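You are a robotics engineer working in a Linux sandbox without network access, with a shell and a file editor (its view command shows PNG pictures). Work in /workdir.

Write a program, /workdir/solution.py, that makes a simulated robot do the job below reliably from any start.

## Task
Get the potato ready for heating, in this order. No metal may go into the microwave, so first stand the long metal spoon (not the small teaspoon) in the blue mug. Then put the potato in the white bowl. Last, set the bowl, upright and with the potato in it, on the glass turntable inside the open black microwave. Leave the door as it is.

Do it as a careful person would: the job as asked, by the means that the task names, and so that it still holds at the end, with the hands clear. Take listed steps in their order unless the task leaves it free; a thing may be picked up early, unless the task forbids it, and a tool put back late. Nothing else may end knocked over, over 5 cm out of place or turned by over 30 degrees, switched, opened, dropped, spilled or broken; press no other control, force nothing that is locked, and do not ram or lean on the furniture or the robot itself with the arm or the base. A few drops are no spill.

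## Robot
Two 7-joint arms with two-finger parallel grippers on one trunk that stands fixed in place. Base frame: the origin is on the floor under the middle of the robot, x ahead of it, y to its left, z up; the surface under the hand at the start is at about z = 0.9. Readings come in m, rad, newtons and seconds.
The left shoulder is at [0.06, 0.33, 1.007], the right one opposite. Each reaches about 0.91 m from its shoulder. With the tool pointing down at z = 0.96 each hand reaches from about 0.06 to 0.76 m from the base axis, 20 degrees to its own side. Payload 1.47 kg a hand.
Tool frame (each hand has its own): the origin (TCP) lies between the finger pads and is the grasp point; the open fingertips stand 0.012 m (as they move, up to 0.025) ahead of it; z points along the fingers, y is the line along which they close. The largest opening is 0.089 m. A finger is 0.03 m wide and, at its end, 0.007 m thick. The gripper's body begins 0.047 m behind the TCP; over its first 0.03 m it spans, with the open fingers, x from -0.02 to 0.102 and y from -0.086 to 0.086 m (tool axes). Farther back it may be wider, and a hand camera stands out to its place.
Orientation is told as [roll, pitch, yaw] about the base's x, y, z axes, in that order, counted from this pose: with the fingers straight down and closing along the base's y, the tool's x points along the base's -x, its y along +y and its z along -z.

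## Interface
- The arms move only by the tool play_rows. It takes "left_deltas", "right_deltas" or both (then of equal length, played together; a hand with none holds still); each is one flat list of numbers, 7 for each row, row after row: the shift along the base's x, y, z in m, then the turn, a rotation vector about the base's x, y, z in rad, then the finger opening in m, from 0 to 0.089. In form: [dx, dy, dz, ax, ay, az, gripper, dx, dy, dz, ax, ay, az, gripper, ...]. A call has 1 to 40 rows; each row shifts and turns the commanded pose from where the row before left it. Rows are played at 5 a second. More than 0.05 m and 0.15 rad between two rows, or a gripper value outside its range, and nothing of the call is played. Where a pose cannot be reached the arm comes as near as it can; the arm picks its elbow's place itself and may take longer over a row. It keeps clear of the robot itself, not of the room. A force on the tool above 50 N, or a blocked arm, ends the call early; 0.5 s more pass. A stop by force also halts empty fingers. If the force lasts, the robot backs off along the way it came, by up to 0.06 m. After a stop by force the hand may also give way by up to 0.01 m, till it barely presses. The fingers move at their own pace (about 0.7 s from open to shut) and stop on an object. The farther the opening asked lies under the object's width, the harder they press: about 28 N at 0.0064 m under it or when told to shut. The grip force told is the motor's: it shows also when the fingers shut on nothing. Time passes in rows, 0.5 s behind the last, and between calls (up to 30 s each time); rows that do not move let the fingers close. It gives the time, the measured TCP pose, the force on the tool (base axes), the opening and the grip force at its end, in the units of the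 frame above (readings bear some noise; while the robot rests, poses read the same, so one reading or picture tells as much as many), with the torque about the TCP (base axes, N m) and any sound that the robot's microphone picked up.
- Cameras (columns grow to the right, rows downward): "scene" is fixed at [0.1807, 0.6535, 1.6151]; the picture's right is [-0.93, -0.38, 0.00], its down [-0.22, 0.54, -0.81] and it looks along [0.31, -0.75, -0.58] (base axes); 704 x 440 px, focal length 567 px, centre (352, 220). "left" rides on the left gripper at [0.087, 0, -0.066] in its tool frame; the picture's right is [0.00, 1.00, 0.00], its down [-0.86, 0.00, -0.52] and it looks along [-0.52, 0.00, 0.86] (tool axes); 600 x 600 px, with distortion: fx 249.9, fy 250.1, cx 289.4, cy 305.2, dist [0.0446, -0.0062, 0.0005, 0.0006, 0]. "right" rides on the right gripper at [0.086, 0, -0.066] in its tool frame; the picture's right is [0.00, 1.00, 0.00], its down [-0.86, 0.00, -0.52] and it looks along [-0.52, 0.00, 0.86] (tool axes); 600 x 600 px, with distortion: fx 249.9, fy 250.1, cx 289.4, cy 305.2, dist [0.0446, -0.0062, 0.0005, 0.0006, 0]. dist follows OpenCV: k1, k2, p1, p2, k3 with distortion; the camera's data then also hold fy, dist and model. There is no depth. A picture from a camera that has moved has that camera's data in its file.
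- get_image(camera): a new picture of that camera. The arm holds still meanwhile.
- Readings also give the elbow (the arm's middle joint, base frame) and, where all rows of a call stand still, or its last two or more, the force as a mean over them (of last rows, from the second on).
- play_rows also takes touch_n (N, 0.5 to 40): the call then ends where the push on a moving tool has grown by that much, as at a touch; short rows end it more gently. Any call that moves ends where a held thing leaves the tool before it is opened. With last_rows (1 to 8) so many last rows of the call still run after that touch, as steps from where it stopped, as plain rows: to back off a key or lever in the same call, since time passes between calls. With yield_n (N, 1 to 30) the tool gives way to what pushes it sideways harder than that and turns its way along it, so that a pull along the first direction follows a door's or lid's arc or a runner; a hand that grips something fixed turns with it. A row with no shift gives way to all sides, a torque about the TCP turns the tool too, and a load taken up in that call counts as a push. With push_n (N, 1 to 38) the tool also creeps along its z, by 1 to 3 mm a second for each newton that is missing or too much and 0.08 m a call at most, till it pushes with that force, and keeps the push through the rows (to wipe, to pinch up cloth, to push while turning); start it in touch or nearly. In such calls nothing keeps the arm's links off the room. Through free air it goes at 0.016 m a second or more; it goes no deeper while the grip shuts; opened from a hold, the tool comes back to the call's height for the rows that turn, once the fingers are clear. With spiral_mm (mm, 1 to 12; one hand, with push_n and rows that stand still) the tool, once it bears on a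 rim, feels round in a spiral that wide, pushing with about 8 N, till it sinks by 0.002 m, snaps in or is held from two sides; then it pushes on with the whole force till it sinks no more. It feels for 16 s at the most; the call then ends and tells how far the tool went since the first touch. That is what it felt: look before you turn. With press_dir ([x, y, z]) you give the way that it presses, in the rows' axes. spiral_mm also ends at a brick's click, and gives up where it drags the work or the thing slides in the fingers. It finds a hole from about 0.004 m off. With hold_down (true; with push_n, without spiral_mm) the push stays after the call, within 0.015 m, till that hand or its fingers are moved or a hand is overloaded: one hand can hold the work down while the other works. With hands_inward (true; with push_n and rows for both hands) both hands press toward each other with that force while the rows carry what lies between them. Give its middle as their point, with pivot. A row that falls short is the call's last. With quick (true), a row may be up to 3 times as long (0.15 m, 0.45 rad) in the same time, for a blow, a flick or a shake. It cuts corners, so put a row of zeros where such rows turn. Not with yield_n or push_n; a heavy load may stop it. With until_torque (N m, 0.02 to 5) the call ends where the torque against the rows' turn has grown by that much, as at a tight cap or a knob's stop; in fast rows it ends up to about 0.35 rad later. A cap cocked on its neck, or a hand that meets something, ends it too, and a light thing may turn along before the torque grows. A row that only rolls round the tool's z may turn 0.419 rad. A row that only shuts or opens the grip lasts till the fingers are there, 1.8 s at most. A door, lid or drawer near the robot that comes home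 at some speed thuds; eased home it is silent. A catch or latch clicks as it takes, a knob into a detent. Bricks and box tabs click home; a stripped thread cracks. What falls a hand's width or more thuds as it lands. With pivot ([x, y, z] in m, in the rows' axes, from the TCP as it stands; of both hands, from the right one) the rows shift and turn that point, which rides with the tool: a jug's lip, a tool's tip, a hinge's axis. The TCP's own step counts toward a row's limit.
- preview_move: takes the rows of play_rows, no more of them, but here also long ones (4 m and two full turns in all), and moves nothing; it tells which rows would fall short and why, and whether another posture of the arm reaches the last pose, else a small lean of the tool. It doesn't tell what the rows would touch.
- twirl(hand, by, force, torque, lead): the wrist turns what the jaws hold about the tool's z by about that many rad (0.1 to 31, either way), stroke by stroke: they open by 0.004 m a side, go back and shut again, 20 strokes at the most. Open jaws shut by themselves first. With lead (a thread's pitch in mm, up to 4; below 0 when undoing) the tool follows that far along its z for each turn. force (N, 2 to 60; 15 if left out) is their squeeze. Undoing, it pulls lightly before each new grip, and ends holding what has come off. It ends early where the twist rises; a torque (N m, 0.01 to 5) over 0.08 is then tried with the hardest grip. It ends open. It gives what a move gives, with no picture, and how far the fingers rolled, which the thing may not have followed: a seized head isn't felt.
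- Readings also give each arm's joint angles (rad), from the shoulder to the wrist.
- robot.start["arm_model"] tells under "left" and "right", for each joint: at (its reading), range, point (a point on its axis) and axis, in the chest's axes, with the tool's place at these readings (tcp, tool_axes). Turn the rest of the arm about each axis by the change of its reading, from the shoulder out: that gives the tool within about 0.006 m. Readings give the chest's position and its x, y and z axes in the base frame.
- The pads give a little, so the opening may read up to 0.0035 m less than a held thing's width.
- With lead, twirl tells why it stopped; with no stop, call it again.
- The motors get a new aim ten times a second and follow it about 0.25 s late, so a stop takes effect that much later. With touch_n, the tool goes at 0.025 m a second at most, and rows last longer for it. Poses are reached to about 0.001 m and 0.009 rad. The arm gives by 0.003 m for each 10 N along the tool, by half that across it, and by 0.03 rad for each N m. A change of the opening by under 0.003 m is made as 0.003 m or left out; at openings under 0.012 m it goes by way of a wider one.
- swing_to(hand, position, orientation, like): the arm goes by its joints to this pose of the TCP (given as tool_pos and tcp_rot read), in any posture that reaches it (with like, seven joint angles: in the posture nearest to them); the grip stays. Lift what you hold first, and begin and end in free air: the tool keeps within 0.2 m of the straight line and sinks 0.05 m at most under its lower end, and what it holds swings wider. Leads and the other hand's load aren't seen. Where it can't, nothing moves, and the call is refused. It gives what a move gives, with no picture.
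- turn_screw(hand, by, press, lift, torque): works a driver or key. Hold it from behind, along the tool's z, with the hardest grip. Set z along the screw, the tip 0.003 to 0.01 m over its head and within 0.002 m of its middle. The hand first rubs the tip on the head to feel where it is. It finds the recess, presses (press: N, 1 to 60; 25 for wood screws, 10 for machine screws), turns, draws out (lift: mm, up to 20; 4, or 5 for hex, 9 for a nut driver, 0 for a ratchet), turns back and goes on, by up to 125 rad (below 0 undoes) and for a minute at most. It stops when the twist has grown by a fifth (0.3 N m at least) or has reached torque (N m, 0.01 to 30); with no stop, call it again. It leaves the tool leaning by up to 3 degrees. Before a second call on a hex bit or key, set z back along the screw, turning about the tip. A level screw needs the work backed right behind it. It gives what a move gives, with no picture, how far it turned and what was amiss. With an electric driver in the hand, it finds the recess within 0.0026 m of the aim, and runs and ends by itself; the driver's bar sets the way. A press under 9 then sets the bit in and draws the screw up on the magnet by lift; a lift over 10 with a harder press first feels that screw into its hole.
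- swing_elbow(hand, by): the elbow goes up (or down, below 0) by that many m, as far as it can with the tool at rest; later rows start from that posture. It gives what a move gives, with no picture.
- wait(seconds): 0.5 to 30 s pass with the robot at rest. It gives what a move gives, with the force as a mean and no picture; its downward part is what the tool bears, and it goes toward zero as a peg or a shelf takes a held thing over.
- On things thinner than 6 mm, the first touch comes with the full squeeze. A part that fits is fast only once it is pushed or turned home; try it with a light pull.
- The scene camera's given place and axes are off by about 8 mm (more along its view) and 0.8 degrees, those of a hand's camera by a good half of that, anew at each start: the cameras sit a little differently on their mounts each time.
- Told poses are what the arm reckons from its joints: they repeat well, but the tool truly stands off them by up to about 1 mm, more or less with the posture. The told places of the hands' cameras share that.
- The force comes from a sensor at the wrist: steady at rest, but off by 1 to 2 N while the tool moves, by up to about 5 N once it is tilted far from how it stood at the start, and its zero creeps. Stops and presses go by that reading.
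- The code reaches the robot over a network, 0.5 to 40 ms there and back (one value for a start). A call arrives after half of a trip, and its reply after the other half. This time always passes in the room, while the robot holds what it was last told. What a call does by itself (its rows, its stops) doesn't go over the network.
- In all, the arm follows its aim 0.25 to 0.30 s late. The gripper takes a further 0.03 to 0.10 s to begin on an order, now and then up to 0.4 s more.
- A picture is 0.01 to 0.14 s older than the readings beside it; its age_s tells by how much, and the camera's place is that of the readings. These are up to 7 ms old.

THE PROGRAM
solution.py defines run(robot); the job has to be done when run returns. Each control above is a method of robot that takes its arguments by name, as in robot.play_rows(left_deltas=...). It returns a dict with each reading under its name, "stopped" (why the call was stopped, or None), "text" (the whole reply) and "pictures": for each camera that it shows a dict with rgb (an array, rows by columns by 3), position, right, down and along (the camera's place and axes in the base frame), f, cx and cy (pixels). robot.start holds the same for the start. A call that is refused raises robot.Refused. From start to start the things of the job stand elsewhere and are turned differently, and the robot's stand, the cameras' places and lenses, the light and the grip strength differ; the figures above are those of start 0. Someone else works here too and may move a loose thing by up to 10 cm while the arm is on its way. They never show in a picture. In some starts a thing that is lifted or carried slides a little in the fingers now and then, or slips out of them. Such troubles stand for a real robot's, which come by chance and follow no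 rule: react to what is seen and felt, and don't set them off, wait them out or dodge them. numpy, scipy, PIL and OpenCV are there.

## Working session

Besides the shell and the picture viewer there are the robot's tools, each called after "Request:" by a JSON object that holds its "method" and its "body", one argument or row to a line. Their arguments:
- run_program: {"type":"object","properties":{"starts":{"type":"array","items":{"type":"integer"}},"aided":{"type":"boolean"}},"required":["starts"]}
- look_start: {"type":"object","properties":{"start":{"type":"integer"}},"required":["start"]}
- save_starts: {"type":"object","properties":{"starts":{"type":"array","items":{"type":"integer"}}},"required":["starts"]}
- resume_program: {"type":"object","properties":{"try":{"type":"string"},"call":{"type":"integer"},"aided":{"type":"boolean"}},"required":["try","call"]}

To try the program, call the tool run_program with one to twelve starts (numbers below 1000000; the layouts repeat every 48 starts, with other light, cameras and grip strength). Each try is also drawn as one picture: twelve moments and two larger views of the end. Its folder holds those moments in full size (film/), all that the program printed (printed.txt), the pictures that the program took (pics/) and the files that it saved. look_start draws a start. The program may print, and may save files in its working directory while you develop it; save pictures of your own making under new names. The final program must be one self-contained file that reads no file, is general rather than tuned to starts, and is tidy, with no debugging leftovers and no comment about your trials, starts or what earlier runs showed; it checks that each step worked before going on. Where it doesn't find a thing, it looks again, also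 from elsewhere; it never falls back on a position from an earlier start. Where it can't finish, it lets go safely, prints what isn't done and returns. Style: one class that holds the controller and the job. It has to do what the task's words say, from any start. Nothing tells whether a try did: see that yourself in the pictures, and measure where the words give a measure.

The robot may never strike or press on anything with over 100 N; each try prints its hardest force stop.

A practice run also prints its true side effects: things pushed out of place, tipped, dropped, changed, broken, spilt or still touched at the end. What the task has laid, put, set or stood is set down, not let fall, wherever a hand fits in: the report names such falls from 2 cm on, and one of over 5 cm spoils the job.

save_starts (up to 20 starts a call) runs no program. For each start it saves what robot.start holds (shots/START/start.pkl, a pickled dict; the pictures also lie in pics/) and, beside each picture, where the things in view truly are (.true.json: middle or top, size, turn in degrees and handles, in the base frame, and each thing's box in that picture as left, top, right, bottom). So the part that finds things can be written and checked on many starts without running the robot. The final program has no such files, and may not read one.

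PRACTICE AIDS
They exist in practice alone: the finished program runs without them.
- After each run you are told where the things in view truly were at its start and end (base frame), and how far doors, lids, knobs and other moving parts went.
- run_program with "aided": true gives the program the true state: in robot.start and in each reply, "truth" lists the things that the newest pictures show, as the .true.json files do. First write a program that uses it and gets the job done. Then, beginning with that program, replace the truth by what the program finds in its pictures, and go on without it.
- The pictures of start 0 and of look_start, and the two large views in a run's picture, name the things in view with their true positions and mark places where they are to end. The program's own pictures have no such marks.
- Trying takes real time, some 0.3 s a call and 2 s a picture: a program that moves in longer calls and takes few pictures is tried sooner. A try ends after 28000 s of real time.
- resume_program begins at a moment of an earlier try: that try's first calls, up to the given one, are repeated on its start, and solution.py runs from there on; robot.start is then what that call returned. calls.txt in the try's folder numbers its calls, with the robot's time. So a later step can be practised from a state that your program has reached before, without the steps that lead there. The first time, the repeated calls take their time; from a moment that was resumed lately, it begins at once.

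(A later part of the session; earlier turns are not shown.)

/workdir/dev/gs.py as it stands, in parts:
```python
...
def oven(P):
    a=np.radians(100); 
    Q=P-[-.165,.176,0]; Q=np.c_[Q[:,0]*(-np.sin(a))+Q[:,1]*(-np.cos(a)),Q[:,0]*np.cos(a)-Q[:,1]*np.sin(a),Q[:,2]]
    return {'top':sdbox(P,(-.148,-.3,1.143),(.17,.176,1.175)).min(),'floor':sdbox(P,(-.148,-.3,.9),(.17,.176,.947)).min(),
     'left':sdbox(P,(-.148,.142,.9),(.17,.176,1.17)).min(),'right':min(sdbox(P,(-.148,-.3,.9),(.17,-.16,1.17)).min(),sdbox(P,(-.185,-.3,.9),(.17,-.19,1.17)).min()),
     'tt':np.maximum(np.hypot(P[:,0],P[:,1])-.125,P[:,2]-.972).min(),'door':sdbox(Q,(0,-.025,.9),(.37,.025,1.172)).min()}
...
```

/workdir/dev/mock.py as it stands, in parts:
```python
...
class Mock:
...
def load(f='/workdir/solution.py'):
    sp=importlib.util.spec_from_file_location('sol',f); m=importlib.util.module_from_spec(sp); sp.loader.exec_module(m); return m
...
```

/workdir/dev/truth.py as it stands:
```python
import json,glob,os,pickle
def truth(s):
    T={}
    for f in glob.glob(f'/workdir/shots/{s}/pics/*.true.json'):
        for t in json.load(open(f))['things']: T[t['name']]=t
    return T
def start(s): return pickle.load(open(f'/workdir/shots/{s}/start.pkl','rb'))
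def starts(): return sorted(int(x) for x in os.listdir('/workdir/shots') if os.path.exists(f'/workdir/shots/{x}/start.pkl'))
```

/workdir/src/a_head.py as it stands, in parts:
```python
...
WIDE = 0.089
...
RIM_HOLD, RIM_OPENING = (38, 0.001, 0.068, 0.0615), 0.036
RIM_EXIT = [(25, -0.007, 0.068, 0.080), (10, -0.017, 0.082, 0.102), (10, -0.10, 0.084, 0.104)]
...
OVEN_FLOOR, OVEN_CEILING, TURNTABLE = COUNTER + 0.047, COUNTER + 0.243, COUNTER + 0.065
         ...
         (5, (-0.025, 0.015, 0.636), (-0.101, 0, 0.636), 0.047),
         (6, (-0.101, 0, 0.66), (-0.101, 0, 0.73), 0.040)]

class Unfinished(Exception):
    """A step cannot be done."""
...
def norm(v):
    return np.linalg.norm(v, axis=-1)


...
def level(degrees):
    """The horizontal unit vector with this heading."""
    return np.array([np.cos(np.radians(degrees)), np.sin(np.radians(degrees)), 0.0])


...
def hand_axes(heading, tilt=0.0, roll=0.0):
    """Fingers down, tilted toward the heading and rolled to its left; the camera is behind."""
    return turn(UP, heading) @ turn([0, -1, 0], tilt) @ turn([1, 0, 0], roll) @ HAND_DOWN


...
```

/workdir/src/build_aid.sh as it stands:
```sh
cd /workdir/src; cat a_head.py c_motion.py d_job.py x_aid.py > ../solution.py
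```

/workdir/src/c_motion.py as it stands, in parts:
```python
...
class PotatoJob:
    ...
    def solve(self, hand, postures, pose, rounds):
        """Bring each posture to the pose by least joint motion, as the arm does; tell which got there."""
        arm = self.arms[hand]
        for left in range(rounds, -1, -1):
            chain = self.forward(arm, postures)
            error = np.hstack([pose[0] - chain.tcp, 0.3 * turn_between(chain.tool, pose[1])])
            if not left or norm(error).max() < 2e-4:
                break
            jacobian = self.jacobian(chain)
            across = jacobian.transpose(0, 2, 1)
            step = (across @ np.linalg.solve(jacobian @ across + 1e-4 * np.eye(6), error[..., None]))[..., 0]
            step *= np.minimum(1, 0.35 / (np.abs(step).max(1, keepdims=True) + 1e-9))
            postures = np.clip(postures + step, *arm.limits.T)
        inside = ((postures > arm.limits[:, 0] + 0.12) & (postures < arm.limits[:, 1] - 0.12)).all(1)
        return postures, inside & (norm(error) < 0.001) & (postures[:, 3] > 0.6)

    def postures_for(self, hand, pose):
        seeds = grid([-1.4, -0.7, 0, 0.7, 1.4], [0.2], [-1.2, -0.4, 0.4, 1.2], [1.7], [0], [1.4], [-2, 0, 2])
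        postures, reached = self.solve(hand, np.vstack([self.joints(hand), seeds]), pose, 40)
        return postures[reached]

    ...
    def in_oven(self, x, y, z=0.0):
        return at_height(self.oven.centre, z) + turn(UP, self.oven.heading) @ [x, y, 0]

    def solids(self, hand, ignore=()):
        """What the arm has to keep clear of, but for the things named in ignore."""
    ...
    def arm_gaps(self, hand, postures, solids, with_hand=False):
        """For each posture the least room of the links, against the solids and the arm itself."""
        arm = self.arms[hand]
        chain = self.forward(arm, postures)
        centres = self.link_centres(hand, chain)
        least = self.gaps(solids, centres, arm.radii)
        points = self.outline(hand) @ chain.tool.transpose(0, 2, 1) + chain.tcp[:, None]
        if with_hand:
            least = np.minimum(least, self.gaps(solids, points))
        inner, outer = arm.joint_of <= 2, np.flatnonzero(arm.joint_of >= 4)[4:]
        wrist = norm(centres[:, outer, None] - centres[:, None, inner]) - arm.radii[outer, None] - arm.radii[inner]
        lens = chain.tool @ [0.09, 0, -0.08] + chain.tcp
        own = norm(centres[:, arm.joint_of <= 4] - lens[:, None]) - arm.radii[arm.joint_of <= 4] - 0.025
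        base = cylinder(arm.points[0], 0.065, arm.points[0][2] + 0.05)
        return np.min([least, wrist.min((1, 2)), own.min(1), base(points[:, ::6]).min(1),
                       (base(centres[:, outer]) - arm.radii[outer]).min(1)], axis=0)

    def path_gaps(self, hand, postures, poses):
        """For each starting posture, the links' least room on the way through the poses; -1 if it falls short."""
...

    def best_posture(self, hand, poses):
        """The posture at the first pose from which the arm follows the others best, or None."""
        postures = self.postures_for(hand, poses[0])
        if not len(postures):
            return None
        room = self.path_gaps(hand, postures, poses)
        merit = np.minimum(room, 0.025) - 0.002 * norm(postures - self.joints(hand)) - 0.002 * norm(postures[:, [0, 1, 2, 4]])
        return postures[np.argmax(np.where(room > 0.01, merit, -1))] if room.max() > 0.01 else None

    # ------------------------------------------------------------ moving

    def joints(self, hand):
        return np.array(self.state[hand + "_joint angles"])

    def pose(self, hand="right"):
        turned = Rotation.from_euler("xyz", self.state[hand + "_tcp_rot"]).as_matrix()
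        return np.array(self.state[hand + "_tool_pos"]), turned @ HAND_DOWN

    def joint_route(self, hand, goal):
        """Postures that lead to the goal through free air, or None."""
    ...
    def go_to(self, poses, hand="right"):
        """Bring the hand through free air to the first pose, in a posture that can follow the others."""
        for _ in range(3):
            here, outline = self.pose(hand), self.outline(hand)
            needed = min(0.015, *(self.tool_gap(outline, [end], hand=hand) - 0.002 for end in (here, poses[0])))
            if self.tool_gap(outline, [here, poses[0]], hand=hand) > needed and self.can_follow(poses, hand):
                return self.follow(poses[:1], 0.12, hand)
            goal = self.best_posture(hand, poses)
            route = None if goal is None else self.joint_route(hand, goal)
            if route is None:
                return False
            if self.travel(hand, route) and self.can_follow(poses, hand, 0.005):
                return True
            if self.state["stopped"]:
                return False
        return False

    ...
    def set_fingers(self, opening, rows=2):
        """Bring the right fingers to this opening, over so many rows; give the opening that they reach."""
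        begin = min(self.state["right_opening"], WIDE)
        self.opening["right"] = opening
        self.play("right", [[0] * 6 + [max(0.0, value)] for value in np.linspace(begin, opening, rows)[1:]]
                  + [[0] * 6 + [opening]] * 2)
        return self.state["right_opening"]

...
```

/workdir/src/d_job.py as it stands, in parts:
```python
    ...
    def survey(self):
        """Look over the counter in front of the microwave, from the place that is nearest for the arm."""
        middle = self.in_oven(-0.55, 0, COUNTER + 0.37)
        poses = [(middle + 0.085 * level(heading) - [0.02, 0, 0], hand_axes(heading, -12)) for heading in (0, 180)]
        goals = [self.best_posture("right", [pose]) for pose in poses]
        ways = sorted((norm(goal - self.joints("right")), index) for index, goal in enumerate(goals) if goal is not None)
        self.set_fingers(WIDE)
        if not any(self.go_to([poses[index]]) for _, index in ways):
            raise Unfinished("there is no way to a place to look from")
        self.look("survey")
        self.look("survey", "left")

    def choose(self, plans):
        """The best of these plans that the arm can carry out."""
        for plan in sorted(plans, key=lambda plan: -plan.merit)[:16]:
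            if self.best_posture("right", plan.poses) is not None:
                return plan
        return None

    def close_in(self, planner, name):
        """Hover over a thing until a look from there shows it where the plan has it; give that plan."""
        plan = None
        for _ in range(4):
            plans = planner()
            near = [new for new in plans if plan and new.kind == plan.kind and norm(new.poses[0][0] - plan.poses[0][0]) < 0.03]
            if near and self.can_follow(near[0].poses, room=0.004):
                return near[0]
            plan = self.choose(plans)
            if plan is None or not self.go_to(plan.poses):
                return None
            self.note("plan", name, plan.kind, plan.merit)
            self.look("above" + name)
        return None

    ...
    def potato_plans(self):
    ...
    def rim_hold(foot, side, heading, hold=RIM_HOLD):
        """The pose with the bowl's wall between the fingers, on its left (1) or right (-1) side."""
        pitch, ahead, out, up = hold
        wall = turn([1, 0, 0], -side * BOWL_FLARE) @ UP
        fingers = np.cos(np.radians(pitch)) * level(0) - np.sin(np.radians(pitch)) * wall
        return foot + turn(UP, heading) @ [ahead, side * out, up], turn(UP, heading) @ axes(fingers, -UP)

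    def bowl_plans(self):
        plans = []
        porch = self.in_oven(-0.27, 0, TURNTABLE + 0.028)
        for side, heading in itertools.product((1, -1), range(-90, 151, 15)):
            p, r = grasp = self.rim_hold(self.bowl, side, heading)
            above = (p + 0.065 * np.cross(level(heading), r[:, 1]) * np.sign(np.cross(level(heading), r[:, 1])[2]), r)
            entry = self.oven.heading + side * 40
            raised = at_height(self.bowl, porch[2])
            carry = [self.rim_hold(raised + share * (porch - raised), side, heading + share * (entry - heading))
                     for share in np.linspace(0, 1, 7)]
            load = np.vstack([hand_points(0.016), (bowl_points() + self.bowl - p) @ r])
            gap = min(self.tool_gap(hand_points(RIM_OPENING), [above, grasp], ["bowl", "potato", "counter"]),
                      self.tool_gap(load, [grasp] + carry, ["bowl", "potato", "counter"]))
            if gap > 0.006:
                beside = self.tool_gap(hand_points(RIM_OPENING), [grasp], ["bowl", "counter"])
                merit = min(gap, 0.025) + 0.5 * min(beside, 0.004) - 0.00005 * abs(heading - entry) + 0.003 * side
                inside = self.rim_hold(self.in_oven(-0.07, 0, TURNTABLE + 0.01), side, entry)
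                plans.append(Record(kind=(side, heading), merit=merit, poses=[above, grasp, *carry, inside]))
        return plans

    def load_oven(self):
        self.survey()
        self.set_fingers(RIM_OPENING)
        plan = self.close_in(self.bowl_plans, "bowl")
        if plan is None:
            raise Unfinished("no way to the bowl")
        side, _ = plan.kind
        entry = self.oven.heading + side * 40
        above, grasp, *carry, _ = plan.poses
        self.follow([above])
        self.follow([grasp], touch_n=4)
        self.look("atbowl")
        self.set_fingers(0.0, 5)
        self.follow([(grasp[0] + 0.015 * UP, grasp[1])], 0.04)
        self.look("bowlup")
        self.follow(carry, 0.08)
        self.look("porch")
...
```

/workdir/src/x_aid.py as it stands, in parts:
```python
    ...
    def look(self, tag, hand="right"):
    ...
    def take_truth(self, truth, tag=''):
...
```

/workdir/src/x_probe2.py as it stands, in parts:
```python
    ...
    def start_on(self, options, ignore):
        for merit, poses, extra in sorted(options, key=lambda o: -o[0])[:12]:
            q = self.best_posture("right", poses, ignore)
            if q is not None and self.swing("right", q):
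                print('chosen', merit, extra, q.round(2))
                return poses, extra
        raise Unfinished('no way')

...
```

```bash
cd /workdir/src; python3 - <<'EOF'
s=open('d_job.py').read()
s=s.replace('''                inside = self.rim_hold(self.in_oven(-0.07, 0, TURNTABLE + 0.01), side, entry)
                plans.append(Record(kind=(side, heading), merit=merit, poses=[above, grasp, *carry, inside]))''','''                inside = [self.rim_hold(self.in_oven(-0.03, 0, TURNTABLE - 0.003), side, entry, hold) for hold in [RIM_HOLD] + RIM_EXIT]
                plans.append(Record(kind=(side, heading), merit=merit, poses=[above, grasp, *carry, *inside]))''')
s=s.replace("above, grasp, *carry, _ = plan.poses","above, grasp, *carry = plan.poses[:-4]")
open('d_job.py','w').write(s)
EOF
sh build_aid.sh; cd ../dev; cat > allmock.sh <<'EOF'
cd /workdir/dev
python3 -c "
from truth import *
print('\n'.join(str(s) for s in starts() if s<48))" | xargs -P2 -I{} sh -c 'OMP_NUM_THREADS=1 python3 mock.py {} > /tmp/mock_{}.txt 2>&1'
for i in $(seq 0 47); do [ -f /tmp/mock_$i.txt ] && echo $i $(grep -E "plan|UNFIN|MOCK|Error|cpu" /tmp/mock_$i.txt | sed 's/|.*//; s/^ *[0-9.]* plan//; s/\(0\.[0-9][0-9][0-9]\)[0-9]*/\1/' | uniq); done
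EOF
time sh allmock.sh
```

```text
0 spoon (0, 0) 0.012 mug (105, 0) 0.025 potato (0, 0, 0, 0, 30) 0.039 UNFINISHED no way to the bowl cpu 12.472161531448364
1 spoon (0, 0) 0.012 mug (105, 0) 0.025 potato (0, 0, 15, 22, 30) 0.025 UNFINISHED no way to the bowl cpu 10.584
2 spoon (0, 0) 0.012 mug (105, 0) 0.025 potato (0, 0, 0, 0, 30) 0.039 UNFINISHED no way to the bowl cpu 11.996474266052246
4 spoon (0, 0) 0.012 mug (105, 45) 0.021 potato (0, 0, 0, 0, 30) 0.039 UNFINISHED no way to the bowl cpu 11.052291631698608
5 spoon (0, 0) 0.012 mug (105, 0) 0.025 potato (0, 0, 0, 0, 30) 0.039 UNFINISHED no way to the bowl cpu 12.138207197189331
7 spoon (0, 0) 0.012 mug (105, 0) 0.025 potato (0, 0, 0, 0, 30) 0.039 UNFINISHED no way to the bowl cpu 11.428955316543579
8 spoon (0, 0) 0.012 mug (105, 0) 0.025 potato (0, 0, 0, 0, 30) 0.039 UNFINISHED no way to the bowl cpu 10.687
9 spoon (0, 0) 0.012 mug (90, 90) 0.008 potato (0, 0, 0, 0, 30) 0.039 UNFINISHED no way to the bowl cpu 13.080917596817017
10 spoon (0, 0) 0.012 mug (135, 0) 0.023 potato (0, 0, 0, 0, 30) 0.039 UNFINISHED no way to the bowl cpu 10.777
11 spoon (0, 0) 0.012 mug (105, 45) 0.021 potato (0, 0, 0, 0, 30) 0.039 UNFINISHED no way to the bowl cpu 11.757087469100952
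12 spoon (0, 0) 0.012 mug (105, 0) 0.025 potato (0, 0, 0, 0, 30) 0.039 UNFINISHED no way to the bowl cpu 10.790
13 spoon (0, 0) 0.012 mug (105, 0) 0.025 potato (0, 0, 0, 0, 30) 0.039 UNFINISHED no way to the bowl cpu 10.986
14 spoon (0, 0) 0.012 mug (105, 0) 0.025 potato (0, 0, 0, 0, 30) 0.039 UNFINISHED no way to the bowl cpu 10.438
15 spoon (0, 0) 0.012 mug (60, 90) 0.012 potato (0, 0, 0, 0, 30) 0.039 UNFINISHED no way to the bowl cpu 10.657
16 spoon (0, 0) 0.012 mug (135, 0) 0.022 potato (0, 0, 0, 0, 30) 0.039 UNFINISHED no way to the bowl cpu 12.033353805541992
17 spoon (0, 0) 0.012 mug (105, 0) 0.025 potato (0, 0, 0, 0, 30) 0.039 UNFINISHED no way to the bowl cpu 10.120
18 spoon (0, 0) 0.012 mug (105, 0) 0.025 potato (0, 0, 0, 0, 30) 0.039 UNFINISHED no way to the bowl cpu 10.662
19 spoon (0, 0) 0.012 mug (105, 0) 0.025 potato (0, 0, -15, 0, 30) 0.036 UNFINISHED no way to the bowl cpu 10.230
20 spoon (0, 0) 0.012 mug (105, 0) 0.025 potato (0, 0, 0, 0, 30) 0.039 UNFINISHED no way to the bowl cpu 12.499513387680054
21 spoon (0, 0) 0.012 mug (105, 0) 0.025 potato (0, 0, 0, 0, 30) 0.039 UNFINISHED no way to the bowl cpu 11.851919412612915
22 spoon (0, 0) 0.012 mug (105, 45) 0.021 potato (0, 0, 0, 0, 30) 0.039 UNFINISHED no way to the bowl cpu 12.374427318572998
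23 spoon (0, 0) 0.012 t=time.time(); m.run(Mock(int(n))); print('cpu',time.time()-t) = self.close_in(lambda: self.mug_plans(self.held), "mug") s = planner() = self.close_in(lambda: self.mug_plans(self.held), "mug") File "/workdir/solution.py", line 585, in mug_plans AttributeError: 'NoneType' object has no attribute 'centre'
24 spoon (0, 0) 0.012 mug (105, 0) 0.025 potato (0, 0, 0, 0, 30) 0.039 UNFINISHED no way to the bowl cpu 11.83375072479248
25 spoon (0, 0) 0.012 mug (90, 0) 0.024 potato (180, 0, 0, 0, 30) 0.039 UNFINISHED no way to the bowl cpu 11.504950761795044
26 spoon (0, 0) 0.012 mug (105, 0) 0.025 potato (180, 0, 0, 0, 30) 0.039 UNFINISHED no way to the bowl cpu 11.600313425064087
27 spoon (0, 0) 0.012 mug (105, 0) 0.025 potato (0, 0, 0, -22, 30) 0.030 UNFINISHED no way to the bowl cpu 7.731525659561157
28 spoon (0, 0) 0.012 mug (105, 90) 0.018 potato (0, 0, 0, 0, 30) 0.039 UNFINISHED no way to the bowl cpu 11.562225818634033
29 spoon (0, 0) 0.012 mug (105, 0) 0.025 potato (0, 0, 0, 0, 30) 0.039 UNFINISHED no way to the bowl cpu 9.825881719589233
30 spoon (0, 0) 0.012 mug (105, 0) 0.025 potato (0, 0, 0, 0, 30) 0.039 UNFINISHED no way to the bowl cpu 11.934047222137451
31 spoon (0, 0) 0.012 mug (105, 0) 0.025 potato (0, 0, 0, 0, 30) 0.039 UNFINISHED no way to the bowl cpu 11.061822414398193
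32 spoon (0, 0) 0.012 mug (105, 0) 0.025 potato (0, 0, 0, 0, 30) 0.039 UNFINISHED no way to the bowl cpu 11.751167297363281
33 spoon (0, 0) 0.012 mug (105, 0) 0.025 potato (0, 0, 0, 0, 30) 0.039 UNFINISHED no way to the bowl cpu 11.935110807418823
34 spoon (0, 0) 0.012 mug (105, 0) 0.025 potato (0, 0, 0, 0, 30) 0.039 UNFINISHED no way to the bowl cpu 11.125363111495972
35 spoon (0, 0) 0.012 mug (105, 0) 0.025 potato (0, 0, 0, 0, 30) 0.039 UNFINISHED no way to the bowl cpu 11.05251407623291
36 spoon (0, 0) 0.012 mug (105, 0) 0.025 potato (0, 0, 0, 0, 30) 0.039 UNFINISHED no way to the bowl cpu 11.10077977180481
37 spoon (0, 0) 0.012 mug (90, 45) 0.020 potato (0, 0, 0, 0, 30) 0.039 UNFINISHED no way to the bowl cpu 11.225894451141357
38 spoon (0, 0) 0.012 mug (105, 45) 0.021 potato (0, 0, 0, 0, 30) 0.039 UNFINISHED no way to the bowl cpu 10.397
39 spoon (0, 0) 0.012 mug (105, 0) 0.025 UNFINISHED no way to the potato cpu 5.153327465057373
40 spoon (0, 0) 0.012 mug (105, 0) 0.025 potato (0, 0, 0, 0, 30) 0.039 UNFINISHED no way to the bowl cpu 9.890483140945435
41 spoon (0, 0) 0.012 mug (105, 0) 0.025 potato (0, 0, 0, 0, 30) 0.039 UNFINISHED no way to the bowl cpu 8.540171146392822
42 spoon (0, 0) 0.012 mug (105, 0) 0.025 UNFINISHED no way to the potato cpu 5.466691970825195
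43 spoon (0, 0) 0.012 mug (105, 0) 0.025 potato (0, 0, 0, 0, 30) 0.039 UNFINISHED no way to the bowl cpu 9.81679916381836
44 spoon (0, 0) 0.012 mug (105, 0) 0.025 potato (0, 0, 0, 0, 30) 0.039 UNFINISHED no way to the bowl cpu 10.365
45 spoon (0, 0) 0.012 mug (105, 0) 0.025 potato (0, 0, 0, 0, 30) 0.039 UNFINISHED no way to the bowl cpu 10.099
46 spoon (0, 0) 0.012 mug (105, 0) 0.025 potato (0, 0, 0, 0, 30) 0.039 UNFINISHED no way to the bowl cpu 11.029740333557129
47 spoon (0, 0) 0.012 mug (105, 0) 0.025 potato (0, 0, 0, 0, 30) 0.039 UNFINISHED no way to the bowl cpu 9.619235038757324
real	4m17.425s
user	8m19.209s
sys	0m7.547s
```

```bash
cd /workdir/src; sed -i 's/(6, (-0.101, 0, 0.66), (-0.101, 0, 0.73), 0.040)/(6, (-0.101, 0, 0.65), (-0.101, 0, 0.69), 0.040)/' a_head.py; sh build_aid.sh; cd ../dev; for i in 0 39 42; do python3 mock.py $i | grep -v "truth [a-z]"| cut -c1-200; done; cat > t4.py <<'EOF'
from mock import *
m=load()
for n in (39,42):
    J=m.PotatoJob(Mock(n)); J.take_truth(J.robot.T,'survey'); J.go_to([(np.array([0.30, 0.33, 1.36]), m.hand_axes(-80, 22))], hand="left"); J.spoon=None
    P=sorted(J.potato_plans(),key=lambda p:-p.merit); print(n,len(P))
    seen=set()
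    for p in P:
        if p.kind[:4] in seen: continue
        seen.add(p.kind[:4])
        Q=J.postures_for('right',p.poses[1]); g=J.arm_gaps('right',Q,J.solids('right')).max() if len(Q) else None
        print(p.kind,round(p.merit,3),len(Q),g,J.best_posture('right',p.poses))
        if len(seen)>14: break
EOF
python3 t4.py | grep -v truth
```

```text
   0.0    truth  spoon ([0.475, -0.014, 0.959], -81.0, 33) [0.9, 1.018] in hand [-0.122  0.156  0.31 ] 0.0887
   0.0    truth  mug ([0.269, 0.11, 0.947], 8.0, 0) [0.9, 0.995] in hand [0.084 0.28  0.322] 0.0887
   0.0    truth  potato ([0.332, -0.047, 0.926], -166.0, 0) [0.9, 0.953] in hand [0.021 0.123 0.343] 0.0887
   0.0    truth  cereal bowl ([0.48, -0.07, 0.934], -90.0, 0) [0.9, 0.968] in hand [-0.127  0.1    0.335] 0.0887
  27.8 plan spoon (0, 0) 0.012 | p=[0.4669, 0.0371, 1.073] F=[0, 0, 0] M=[0, 0, 0] o=0.04 q=[-1.453, -0.808, 1.534, 1.367, 0.821, 1.737, 1.655]
  38.9 plan mug (105, 0) 0.025 | p=[0.2655, 0.05, 1.1755] F=[0, 0, 0] M=[0, 0, 0] o=0.012 q=[-0.128, -0.66, 0.54, 2.204, 1.247, 1.514, 1.559]
  38.9 spoon in hand [0.052 0.    0.034] [0.052 0.001 0.034] 0.1 | p=[0.2655, 0.05, 1.1755] F=[0, 0, 0] M=[0, 0, 0] o=0.012 q=[-0.128, -0.66, 0.54, 2.204, 1.247, 1.514, 1.559]
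  41.5 down [0.2369657  0.15852356 1.04863729] | p=[0.237, 0.1586, 1.0386] F=[0, 0, 0] M=[0, 0, 0] o=0.012 q=[-0.32, -0.54, 1.181, 2.115, 1.113, 1.126, 1.74]
  49.5 plan potato (0, 0, 0, 0, 30) 0.03975 | p=[0.332, -0.047, 1.024] F=[0, 0, 0] M=[0, 0, 0] o=0.089 q=[0.013, -0.384, 0.679, 2.166, 0.248, 1.289, 0.341]
  55.3 down [ 0.48  -0.07   0.943] | p=[0.48, -0.07, 0.933] F=[0, 0, 0] M=[0, 0, 0] o=0.066 q=[-0.065, 0.142, 0.646, 2.004, -0.099, 1.026, 0.104]
  78.5 plan bowl (1, 30) 0.0297 | p=[0.4469, -0.0106, 1.0245] F=[0, 0, 0] M=[0, 0, 0] o=0.036 q=[1.198, -0.326, -0.418, 2.461, -1.48, 0.503, -1.464]
  89.5 hang -0.010000000000000231 | p=[0.779, -0.1482, 1.0165] F=[0, 0, 0] M=[0, 0, 0] o=0.016 q=[0.377, 0.469, -0.176, 1.753, -0.244, -0.022, -2.804]
  90.3 in | p=[0.8216, -0.1587, 1.0187] F=[0, 0, 0] M=[0, 0, 0] o=0.016 q=[0.381, 0.605, -0.24, 1.59, -0.314, -0.072, -2.763]
  91.7 hang -0.019945482555870475 | p=[0.8216, -0.1587, 1.0038] F=[0, 0, 0] M=[0, 0, 0] o=0.016 q=[0.397, 0.629, -0.264, 1.6, -0.311, -0.105, -2.751]
  91.9 level | p=[0.8252, -0.1609, 1.0047] F=[0, 0, 0] M=[0, 0, 0] o=0.016 q=[0.262, 0.621, -0.092, 1.556, -0.313, -0.009, -2.793]
  94.9 out | p=[0.7283, -0.1884, 1.069] F=[0, 0, 0] M=[0, 0, 0] o=0.036 q=[0.048, 0.402, 0.035, 2.067, -0.404, -0.764, -2.904]
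MOCK: out of reach
MOCK: out of reach
cpu 8.608496189117432
   0.0    truth  spoon ([0.525, -0.014, 0.959], -81.0, 33) [0.9, 1.018] in hand [-0.209  0.218  0.26 ] 0.0888
   0.0    truth  mug ([0.301, 0.106, 0.947], -164.0, 0) [0.9, 0.995] in hand [0.015 0.338 0.272] 0.0888
   0.0    truth  potato ([0.398, -0.238, 0.926], 21.0, 0) [0.9, 0.953] in hand [-0.082 -0.006  0.293] 0.0888
   0.0    truth  cereal bowl ([0.53, -0.07, 0.934], -90.0, 0) [0.9, 0.968] in hand [-0.214  0.162  0.285] 0.0888
  25.6 plan spoon (0, 0) 0.012 | p=[0.5169, 0.0371, 1.073] F=[0, 0, 0] M=[0, 0, 0] o=0.04 q=[0.299, 0.457, 0.552, 1.192, -0.234, 1.554, 2.222]
  31.2 plan mug (105, 0) 0.025 | p=[0.3346, 0.0539, 1.1755] F=[0, 0, 0] M=[0, 0, 0] o=0.012 q=[0.001, -0.375, 0.461, 2.05, 1.103, 1.369, 1.549]
  31.2 spoon in hand [0.052 0.    0.034] [ 0.052 -0.     0.034] 0.2 | p=[0.3346, 0.0539, 1.1755] F=[0, 0, 0] M=[0, 0, 0] o=0.012 q=[0.001, -0.375, 0.461, 2.05, 1.103, 1.369, 1.549]
  33.8 down [0.30518277 0.16217772 1.04864555] | p=[0.3052, 0.1622, 1.0386] F=[0, 0, 0] M=[0, 0, 0] o=0.012 q=[0.03, -0.048, 0.928, 2.023, 0.644, 0.854, 1.914]
UNFINISHED no way to the potato
cpu 5.505511522293091
   0.0    truth  spoon ([0.525, -0.014, 0.959], -81.0, 33) [0.9, 1.018] in hand [-0.207  0.213  0.264] 0.0889
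   0.0    truth  mug ([0.342, 0.063, 0.947], 124.0, 0) [0.9, 0.995] in hand [-0.024  0.29   0.276] 0.0889
   0.0    truth  potato ([0.412, -0.242, 0.926], 9.0, 0) [0.9, 0.953] in hand [-0.094 -0.015  0.298] 0.0889
   0.0    truth  cereal bowl ([0.53, -0.07, 0.934], -90.0, 0) [0.9, 0.968] in hand [-0.212  0.157  0.29 ] 0.0889
  23.9 plan spoon (0, 0) 0.012 | p=[0.5169, 0.0371, 1.073] F=[0, 0, 0] M=[0, 0, 0] o=0.04 q=[0.361, 0.444, 0.458, 1.19, -0.191, 1.549, 2.198]
  29.3 plan mug (105, 0) 0.025 | p=[0.368, -0.0101, 1.1755] F=[0, 0, 0] M=[0, 0, 0] o=0.012 q=[-0.005, -0.341, 0.3, 2.032, 1.029, 1.488, 1.465]
  29.3 spoon in hand [0.052 0.    0.034] [0.052 0.    0.034] 0.1 | p=[0.368, -0.0101, 1.1755] F=[0, 0, 0] M=[0, 0, 0] o=0.012 q=[-0.005, -0.341, 0.3, 2.032, 1.029, 1.488, 1.465]
  31.9 down [0.33891738 0.09828624 1.04863925] | p=[0.3389, 0.0983, 1.0386] F=[0, 0, 0] M=[0, 0, 0] o=0.012 q=[0.067, -0.157, 0.708, 2.096, 0.738, 0.984, 1.727]
UNFINISHED no way to the potato
cpu 5.939784526824951
39 450
(0, 0, 0, 0, 30) 0.04 29 0.05 [-0.78984571 -0.69661742  0.80342934  2.26945804  0.48613509  1.41799393
  2.57682867]
(180, 0, 0, 0, 30) 0.04 52 0.05 [ 0.10801012 -0.44046758  0.13160195  2.29764279  0.05841656  1.28158431
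 -0.155987  ]
(0, 0, 15, 0, 30) 0.037 31 0.05 [-0.58088951 -0.93703352  0.5925373   2.5493266   0.6316493   1.24288418
  2.47766266]
(0, 0, -15, 0, 30) 0.037 19 0.05 [-1.14429356 -0.48853911  1.18937284  1.98234462  0.34428499  1.61171463
  2.68887569]
(180, 0, 15, 0, 30) 0.037 52 0.05 [ 0.25395697 -0.13260572  0.0297655   1.99861313 -0.0176775   1.53648652
 -0.08062493]
(180, 0, -15, 0, 30) 0.037 51 0.05 [ 0.14722992 -0.74914326  0.07258308  2.59054292  0.10496692  1.04212637
 -0.20091203]
(0, 0, 0, 12, 30) 0.036 31 0.05 [-0.97391071 -0.62252067  0.8157051   2.21829054  0.60395796  1.53680245
  2.41536474]
(0, 0, 0, -12, 30) 0.036 29 0.05 [-0.70282227 -0.78143308  0.87082017  2.29275825  0.3814594   1.35325177
  2.72302441]
(0, 12, 0, 0, 30) 0.036 30 0.05 [ 0.3192734  -0.43634145 -0.04458632  2.29778361 -0.01963761  1.27986031
  2.85015473]
(0, -12, 0, 0, 30) 0.036 26 0.05 None
(180, 0, 0, 12, 30) 0.036 51 0.05 [ 0.21688085 -0.44603922  0.19717953  2.30840493 -0.13023193  1.28003872
  0.06636551]
(180, 0, 0, -12, 30) 0.036 52 0.05 [ 0.07762305 -0.3868672   0.0047182   2.25757491  0.20852009  1.33556269
 -0.33989451]
(180, 12, 0, 0, 30) 0.036 51 0.05 [ 0.1254921  -0.43953803  0.11703308  2.29771587  0.05188095  1.28118583
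 -0.35926502]
(180, -12, 0, 0, 30) 0.036 52 0.05 [ 0.20972515 -0.43669441  0.0468284   2.29801141  0.02068666  1.27995277
  0.08918275]
(0, 0, 15, 12, 30) 0.033 38 0.05 [ 0.02864078 -0.6733393  -0.00483145  2.53669615  0.31364202  1.12144686
  2.65717411]
42 450
(0, 0, 0, 0, 30) 0.04 26 0.05 [-0.86732069 -0.67350364  0.85604647  2.23189073  0.49724645  1.41304664
  2.76508944]
(180, 0, 0, 0, 30) 0.04 52 0.05 [ 0.22053017 -0.39112363  0.02123131  2.26122367  0.00848117  1.27153574
  0.08039691]
(0, 0, 15, 0, 30) 0.037 32 0.05 [-0.64852779 -0.93972829  0.67076019  2.51876493  0.64483483  1.2239161
  2.6828569 ]
(0, 0, -15, 0, 30) 0.037 16 0.05 [-1.37042179 -0.60337768  1.27503168  1.92155298  0.47882359  1.68489281
  2.74773989]
(180, 0, 15, 0, 30) 0.037 53 0.05 [ 2.26527236e-01 -8.92745803e-02  1.89614384e-03  1.95222469e+00
  1.86376372e-02  1.53992743e+00  6.81030092e-02]
(180, 0, -15, 0, 30) 0.037 51 0.05 [ 0.14313195 -0.69943187  0.10200166  2.56173503  0.05502985  1.01597546
  0.04980013]
(0, 0, 0, 12, 30) 0.036 30 0.05 [-0.95919013 -0.60463002  0.79772173  2.22737562  0.61118174  1.48527746
  2.61517687]
(0, 0, 0, -12, 30) 0.036 33 0.05 [-1.61650832 -1.69573596  0.79292955  2.09638279  1.06935857  2.13967239
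  2.23364714]
(0, 12, 0, 0, 30) 0.036 25 0.05 [-0.82258384 -0.64388176  0.83112879  2.23525595  0.46716842  1.39540996
  2.58413086]
(0, -12, 0, 0, 30) 0.036 29 0.05 [ 0.17120669 -0.39163325  0.06292734  2.26094279  0.02513278  1.27178649
 -2.86744009]
(180, 0, 0, 12, 30) 0.036 51 0.05 [ 0.22349597 -0.35244719  0.17085202  2.22594434 -0.15030752  1.3135503
  0.26735118]
(180, 0, 0, -12, 30) 0.036 52 0.05 [ 0.18634334 -0.39055121 -0.10314261  2.26754433  0.17723852  1.28117248
 -0.11838388]
(180, 12, 0, 0, 30) 0.036 52 0.05 [ 0.23497099 -0.39106781  0.00894051  2.26125136  0.00357742  1.27150915
 -0.12451847]
(180, -12, 0, 0, 30) 0.036 51 0.05 [ 0.20566324 -0.39124488  0.03387906  2.26118457  0.01352949  1.27158896
  0.28517357]
(0, 0, 15, 12, 30) 0.033 34 0.05 [-2.14928558e-03 -6.86070980e-01  4.73879730e-02  2.55599270e+00
  3.10045848e-01  1.05601830e+00  2.87032577e+00]
```

```bash
cd /workdir/src; python3 - <<'EOF'
s=open('c_motion.py').read()
s=s.replace('''        inside = ((postures > arm.limits[:, 0] + 0.12) & (postures < arm.limits[:, 1] - 0.12)).all(1)
        return postures, inside & (norm(error) < 0.001) & (postures[:, 3] > 0.6)
''','''        return postures, norm(error) < 0.001
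''')
s=s.replace('''        """For each posture the least room of the links, against the solids and the arm itself."""''','''        """For each posture the least room of the links, against the solids, the arm itself and its stops."""''')
s=s.replace('''        return np.min([least, wrist.min((1, 2)),''','''        stops = np.minimum(postures - arm.limits[:, 0], arm.limits[:, 1] - postures).min(1)
        stretch = postures[:, 3] - 0.45
        return np.min([least, 0.07 * stops, 0.07 * stretch, wrist.min((1, 2)),''')
i=s.index('    def best_posture('); j=s.index('    # ------------------------------------------------------------ moving')
s=s[:i]+'''    def best_posture(self, hand, poses):
        """The posture at the first pose from which the arm follows the others best, with its merit; or None."""
        postures = self.postures_for(hand, poses[0])
        room = self.path_gaps(hand, postures, poses) if len(postures) else np.zeros(0)
        postures, room = postures[room > 0.01], room[room > 0.01]
        if not len(postures):
            return None
        merit = np.minimum(room, 0.025) - 0.001 * norm(postures - self.joints(hand)) - 0.002 * norm(postures[:, [0, 1, 2, 4]])
        return Record(joints=postures[np.argmax(merit)], merit=merit.max())

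'''+s[j:]
s=s.replace("self.joint_route(hand, goal)\n            if route","self.joint_route(hand, goal.joints)\n            if route")
open('c_motion.py','w').write(s)
s=open('d_job.py').read()
i=s.index('        goals = [self.best_posture'); j=s.index('        self.look("survey")')
s=s[:i]+'''        self.set_fingers(WIDE)
        if self.start_on([Record(merit=0, poses=[pose]) for pose in poses]) is None:
            raise Unfinished("there is no way to a place to look from")
'''+s[j:]
i=s.index('    def choose('); j=s.index('    def close_in(')
s=s[:i]+'''    def start_on(self, plans):
        """Go to the first pose of the best plan that the arm can carry out; give that plan, or None."""
        rated = []
        for plan in sorted(plans, key=lambda plan: -plan.merit)[:30]:
            posture = self.best_posture("right", plan.poses)
            if posture is not None:
                rated.append((plan.merit + posture.merit, plan))
            if len(rated) == 4:
                break
        for _, plan in sorted(rated, key=lambda pair: -pair[0]):
            if self.go_to(plan.poses):
                return plan
            if self.state["stopped"]:
                break
        return None

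'''+s[j:]
s=s.replace('''            plan = self.choose(plans)
            if plan is None or not self.go_to(plan.poses):''','''            plan = self.start_on(plans)
            if plan is None:''')
s=s.replace("poses=[above, grasp, *carry, *inside]","poses=[above, grasp, *carry, *inside, (inside[-1][0] - 0.12 * level(self.oven.heading), inside[-1][1])]").replace("plan.poses[:-4]","plan.poses[:-5]")
open('d_job.py','w').write(s)
s=open('../dev/truth.py').read()
s=s.replace("T[t['name']]=t","\n            if not (t['name']=='mug' and t['centre'][1]>0.5): T[t['name']]=t")
open('../dev/truth.py','w').write(s)
EOF
sh build_aid.sh; cd ../dev; time sh allmock.sh
```

```text
0 spoon (0, 0) 0.012 mug (105, 0) 0.025 potato (0, 0, 0, 0, 30) 0.039 bowl (1, 120) 0.021 cpu 12.637765407562256
1 spoon (0, 0) 0.012 mug (105, 0) 0.025 potato (0, 0, 15, 22, 60) 0.024 bowl (1, 105) 0.024 cpu 8.895301342010498
2 spoon (0, 0) 0.012 mug (105, 0) 0.025 potato (0, 0, 0, 0, 30) 0.039 bowl (1, 105) 0.022 cpu 11.431406736373901
4 spoon (0, 0) 0.012 mug (105, 45) 0.021 potato (0, 0, 0, 0, 30) 0.039 bowl (1, 105) 0.022 cpu 13.997811794281006
5 spoon (0, 0) 0.012 mug (105, 0) 0.025 potato (0, 0, 0, 0, 30) 0.039 bowl (1, 105) 0.022 cpu 12.34845781326294
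7 spoon (0, 0) 0.012 mug (105, 0) 0.025 potato (0, 0, 0, 0, 30) 0.039 bowl (1, 105) 0.022 cpu 10.616
8 spoon (0, 0) 0.012 mug (105, 0) 0.025 potato (0, 0, 0, 0, 30) 0.039 bowl (1, 30) 0.029 cpu 10.904
9 spoon (0, 0) 0.012 mug (90, 90) 0.008 potato (180, 0, 0, 0, 30) 0.039 bowl (1, 105) 0.022 cpu 10.548
10 spoon (0, 0) 0.012 mug (135, 0) 0.023 potato (0, 0, 0, 0, 30) 0.039 bowl (1, 45) 0.028 cpu 10.365
11 spoon (0, 0) 0.012 mug (105, 45) 0.021 potato (0, 0, 0, 0, 30) 0.039 UNFINISHED no way to the bowl cpu 12.893566608428955
12 spoon (0, 0) 0.012 mug (105, 0) 0.025 potato (0, 0, 0, 0, 30) 0.039 bowl (1, 105) 0.022 cpu 10.553
13 spoon (0, 0) 0.012 mug (105, 0) 0.025 potato (0, 0, 0, 0, 30) 0.039 bowl (1, 105) 0.022 cpu 10.016
14 spoon (0, 0) 0.012 mug (105, 0) 0.025 potato (0, 0, 0, 0, 30) 0.039 bowl (1, 105) 0.022 cpu 10.960
15 spoon (0, 0) 0.012 mug (60, 90) 0.012 potato (180, 0, 0, 0, 30) 0.039 bowl (1, 30) 0.029 cpu 11.30175495147705
16 spoon (0, 0) 0.012 mug (135, 0) 0.022 potato (180, 0, 0, 0, 30) 0.039 bowl (1, 120) 0.021 cpu 12.770518779754639
17 spoon (0, 0) 0.012 mug (105, 0) 0.025 potato (0, 0, 0, 0, 30) 0.039 UNFINISHED no way to the bowl cpu 13.69627046585083
18 spoon (0, 0) 0.012 mug (105, 0) 0.025 potato (0, 0, 0, 0, 30) 0.039 bowl (1, 105) 0.022 cpu 11.186071395874023
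19 spoon (0, 0) 0.012 mug (105, 0) 0.025 potato (0, 12, 0, 0, 30) 0.036 bowl (1, 105) 0.022 cpu 11.055312395095825
20 spoon (0, 0) 0.012 mug (105, 0) 0.025 potato (0, 0, 0, 0, 30) 0.039 bowl (1, 105) 0.022 cpu 13.03400731086731
21 spoon (0, 0) 0.012 mug (105, 0) 0.025 potato (0, 0, 0, 0, 30) 0.039 bowl (1, 45) 0.028 cpu 9.675805568695068
22 spoon (0, 0) 0.012 mug (105, 45) 0.021 potato (180, 0, 0, 0, 30) 0.039 bowl (1, 120) 0.021 cpu 11.55322527885437
23 spoon (0, 0) 0.012 mug (105, 0) 0.025 potato (0, 0, 0, 0, 30) 0.039 bowl (1, 60) 0.028 cpu 10.477
24 spoon (0, 0) 0.012 mug (105, 0) 0.025 potato (0, 0, 0, 0, 30) 0.039 UNFINISHED no way to the bowl cpu 11.542874574661255
25 spoon (0, 0) 0.012 mug (120, 0) 0.024 potato (180, 0, 0, 0, 30) 0.039 bowl (1, 120) 0.021 cpu 10.091
26 spoon (0, 0) 0.012 mug (105, 0) 0.025 potato (180, 0, 0, 0, 30) 0.039 UNFINISHED no way to the bowl cpu 14.75218152999878
27 spoon (0, 0) 0.012 mug (105, 0) 0.025 potato (0, 0, 0, -22, 30) 0.030 bowl (1, 135) 0.020 cpu 15.383744478225708
28 spoon (0, 0) 0.012 mug (105, 90) 0.018 potato (180, 0, 0, 0, 30) 0.039 bowl (1, 150) 0.020 cpu 14.765764236450195
29 spoon (0, 0) 0.012 mug (105, 0) 0.025 potato (180, 0, 0, 0, 30) 0.039 UNFINISHED no way to the bowl cpu 15.407540798187256
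30 spoon (0, 0) 0.012 mug (105, 0) 0.025 potato (0, 0, 0, 0, 0) 0.038 UNFINISHED no way to the bowl cpu 15.967312097549438
31 spoon (0, 0) 0.012 mug (105, 0) 0.025 potato (180, 0, 0, 0, 30) 0.039 bowl (1, 45) 0.028 cpu 12.15374755859375
32 spoon (0, 0) 0.012 mug (105, 0) 0.025 potato (0, 0, 0, 0, 30) 0.039 bowl (1, 30) 0.029 cpu 12.208755016326904
33 spoon (0, 0) 0.012 mug (105, 0) 0.025 potato (0, 0, 0, 0, 30) 0.039 bowl (1, 105) 0.022 cpu 13.055805206298828
34 spoon (0, 0) 0.012 mug (105, 0) 0.025 potato (0, 0, 0, 0, 30) 0.039 bowl (1, 30) 0.029 cpu 11.706849336624146
35 spoon (0, 0) 0.012 mug (105, 0) 0.025 potato (180, 0, 0, 0, 30) 0.039 bowl (1, 105) 0.022 cpu 13.50426983833313
36 spoon (0, 0) 0.012 mug (105, 0) 0.025 potato (0, 0, 0, 0, 30) 0.039 bowl (1, 105) 0.022 cpu 11.422423839569092
37 spoon (0, 0) 0.012 mug (90, 45) 0.020 potato (0, 0, 0, 0, 30) 0.039 bowl (1, 105) 0.022 cpu 13.355065107345581
38 spoon (0, 0) 0.012 mug (105, 45) 0.021 potato (180, 0, 0, 0, 30) 0.039 bowl (1, 105) 0.022 cpu 10.458
39 spoon (0, 0) 0.012 mug (105, 0) 0.025 potato (180, 0, 0, 0, 30) 0.039 bowl (1, 105) 0.022 cpu 12.62500524520874
40 spoon (0, 0) 0.012 mug (105, 0) 0.025 potato (0, 0, 0, 0, 30) 0.039 bowl (1, 45) 0.028 cpu 10.790
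41 spoon (0, 0) 0.012 mug (105, 0) 0.025 potato (0, 0, 0, 0, 30) 0.039 bowl (1, 105) 0.022 cpu 13.042323350906372
42 spoon (0, 0) 0.012 mug (105, 0) 0.025 potato (180, 0, 0, 0, 30) 0.039 bowl (1, 105) 0.022 cpu 11.250999689102173
43 spoon (0, 0) 0.012 mug (105, 0) 0.025 potato (0, 0, 0, 0, 30) 0.039 UNFINISHED no way to the bowl cpu 17.46069836616516
44 spoon (0, 0) 0.012 mug (105, 0) 0.025 potato (0, 0, 0, 0, 30) 0.039 UNFINISHED no way to the bowl cpu 16.887093782424927
45 spoon (0, 0) 0.012 mug (105, 0) 0.025 potato (0, 0, 0, 0, 30) 0.039 bowl (1, 105) 0.022 cpu 14.053273916244507
46 spoon (0, 0) 0.012 mug (105, 0) 0.025 potato (180, 0, 0, 0, 30) 0.039 UNFINISHED no way to the bowl cpu 13.134334087371826
47 spoon (0, 0) 0.012 mug (105, 0) 0.025 potato (0, 0, 0, 0, 30) 0.039 bowl (1, 105) 0.022 cpu 11.012771606445312
real	5m1.797s
user	9m39.569s
sys	0m7.535s
```

```bash
cd /workdir/dev; cat > t5.py <<'EOF'
from mock import *
m=load(); np.set_printoptions(precision=2,suppress=True,linewidth=200)
done=set()
for n in starts():
    T=truth(n); c=tuple(T['microwave cavity']['top'][:2])
    if c in done: continue
    done.add(c)
    J=m.PotatoJob(Mock(n)); J.take_truth(J.robot.T,'survey'); J.go_to([(np.array([0.30, 0.33, 1.36]), m.hand_axes(-80, 22))], hand="left"); J.spoon=J.bowl=J.mug=J.potato=None
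    for side in (1,-1):
        entry=-16+side*40
        B=[J.rim_hold(J.in_oven(-0.27,0,0.993),side,entry)]+[J.rim_hold(J.in_oven(-0.02,0,0.965),side,entry,h) for h in [m.RIM_HOLD]+m.RIM_EXIT]
        Q=J.postures_for('right',B[0]); r=J.path_gaps('right',Q,B); o=np.argsort(-r)
        print('RES',n,c,side,len(Q),(r>0.012).sum(),[(Q[i],round(r[i],3)) for i in o[:2]])
EOF
python3 t5.py | grep RES | sed 's/np.float64//g;s/array//g'
```

```text
RES 0 (0.873, -0.23) 1 60 0 [(([ 0.98, -0.11, -0.58,  2.22, -1.3 ,  0.23, -1.76]), (0.012)), (([ 0.82, -0.1 , -0.44,  2.23, -1.28,  0.21, -1.77]), (0.012))]
RES 0 (0.873, -0.23) -1 38 0 [(([-1.02, -0.74,  1.33,  2.2 , -0.19,  0.67, -1.87]), (0.001)), (([-0.96, -0.58,  1.32,  2.19, -0.44,  0.72, -1.69]), (0.001))]
RES 1 (0.923, -0.23) 1 54 9 [(([-1.3 , -0.57,  1.68,  2.08,  1.19,  0.17,  2.54]), (0.016)), (([-1.3 , -0.6 ,  1.67,  2.07,  1.23,  0.19,  2.52]), (0.016))]
RES 1 (0.923, -0.23) -1 38 0 [(([-1.28, -0.85,  1.47,  2.05,  0.04,  0.65, -2.04]), (0.001)), (([-1.27, -0.78,  1.49,  2.05, -0.08,  0.65, -1.96]), (0.001))]
RES 2 (0.923, -0.18) 1 55 7 [(([-1.3 , -0.83,  1.63,  1.98,  1.32,  0.35,  2.63]), (0.016)), (([-1.3 , -0.87,  1.61,  1.97,  1.36,  0.38,  2.62]), (0.016))]
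RES 2 (0.923, -0.18) -1 38 0 [(([ 1.72,  0.38, -1.27,  1.89, -0.69,  0.91, -1.51]), (0.001)), (([-1.3 , -0.71,  1.61,  1.93, -0.22,  0.77, -1.8 ]), (0.001))]
RES 8 (0.923, -0.28) 1 55 10 [(([ 1.86,  0.41, -1.5 ,  2.15,  1.18,  0.09,  2.4 ]), (0.016)), (([-1.28, -0.58,  1.57,  2.12,  1.41,  0.24,  2.29]), (0.016))]
RES 8 (0.923, -0.28) -1 38 0 [(([-0.04, -0.01,  0.46,  2.07, -1.11,  0.96, -1.37]), (0.001)), (([-0.06, -0.01,  0.47,  2.07, -1.11,  0.96, -1.37]), (0.001))]
RES 10 (0.923, -0.33) 1 60 8 [(([-1.2 , -0.25,  1.53,  2.21,  1.15,  0.03,  2.28]), (0.016)), (([-1.26, -0.46,  1.5 ,  2.17,  1.44,  0.21,  2.12]), (0.016))]
RES 10 (0.923, -0.33) -1 38 0 [(([-1.3 , -0.77,  1.36,  2.23,  0.03,  0.44, -2.18]), (0.001)), (([-1.28, -0.69,  1.35,  2.23, -0.15,  0.45, -2.06]), (0.001))]
RES 11 (0.873, -0.18) 1 55 0 [(([ 1.64, -0.05, -1.13,  2.14, -1.28,  0.31, -1.71]), (0.01)), (([ 1.75, -0.06, -1.24,  2.13, -1.29,  0.33, -1.7 ]), (0.009))]
RES 11 (0.873, -0.18) -1 38 0 [(([-0.01,  0.04,  0.72,  2.  , -1.06,  1.21, -1.26]), (0.001)), (([-0.17,  0.04,  0.88,  2.  , -1.07,  1.22, -1.25]), (0.001))]
RES 23 (0.873, -0.38) 1 61 12 [(([-1.03, -0.63,  1.15,  2.36,  1.59,  0.41,  1.97]), (0.016)), (([-1.12, -0.78,  1.18,  2.36,  1.66,  0.56,  1.98]), (0.016))]
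RES 23 (0.873, -0.38) -1 37 0 [(([-1.31, -1.18,  1.27,  2.39,  0.88,  0.55, -2.88]), (0.001)), (([ 0.23, -0.28, -0.03,  2.35, -1.18,  0.79, -1.45]), (0.001))]
RES 28 (0.873, -0.28) 1 61 5 [(([-0.95, -0.53,  1.35,  2.29,  1.32,  0.15,  2.36]), (0.016)), (([-0.98, -0.59,  1.35,  2.29,  1.38,  0.21,  2.32]), (0.016))]
RES 28 (0.873, -0.28) -1 38 0 [(([-0.12, -0.19,  0.55,  2.23, -1.02,  0.92, -1.38]), (0.001)), (([-0.02, -0.18,  0.46,  2.23, -1.04,  0.94, -1.37]), (0.001))]
```

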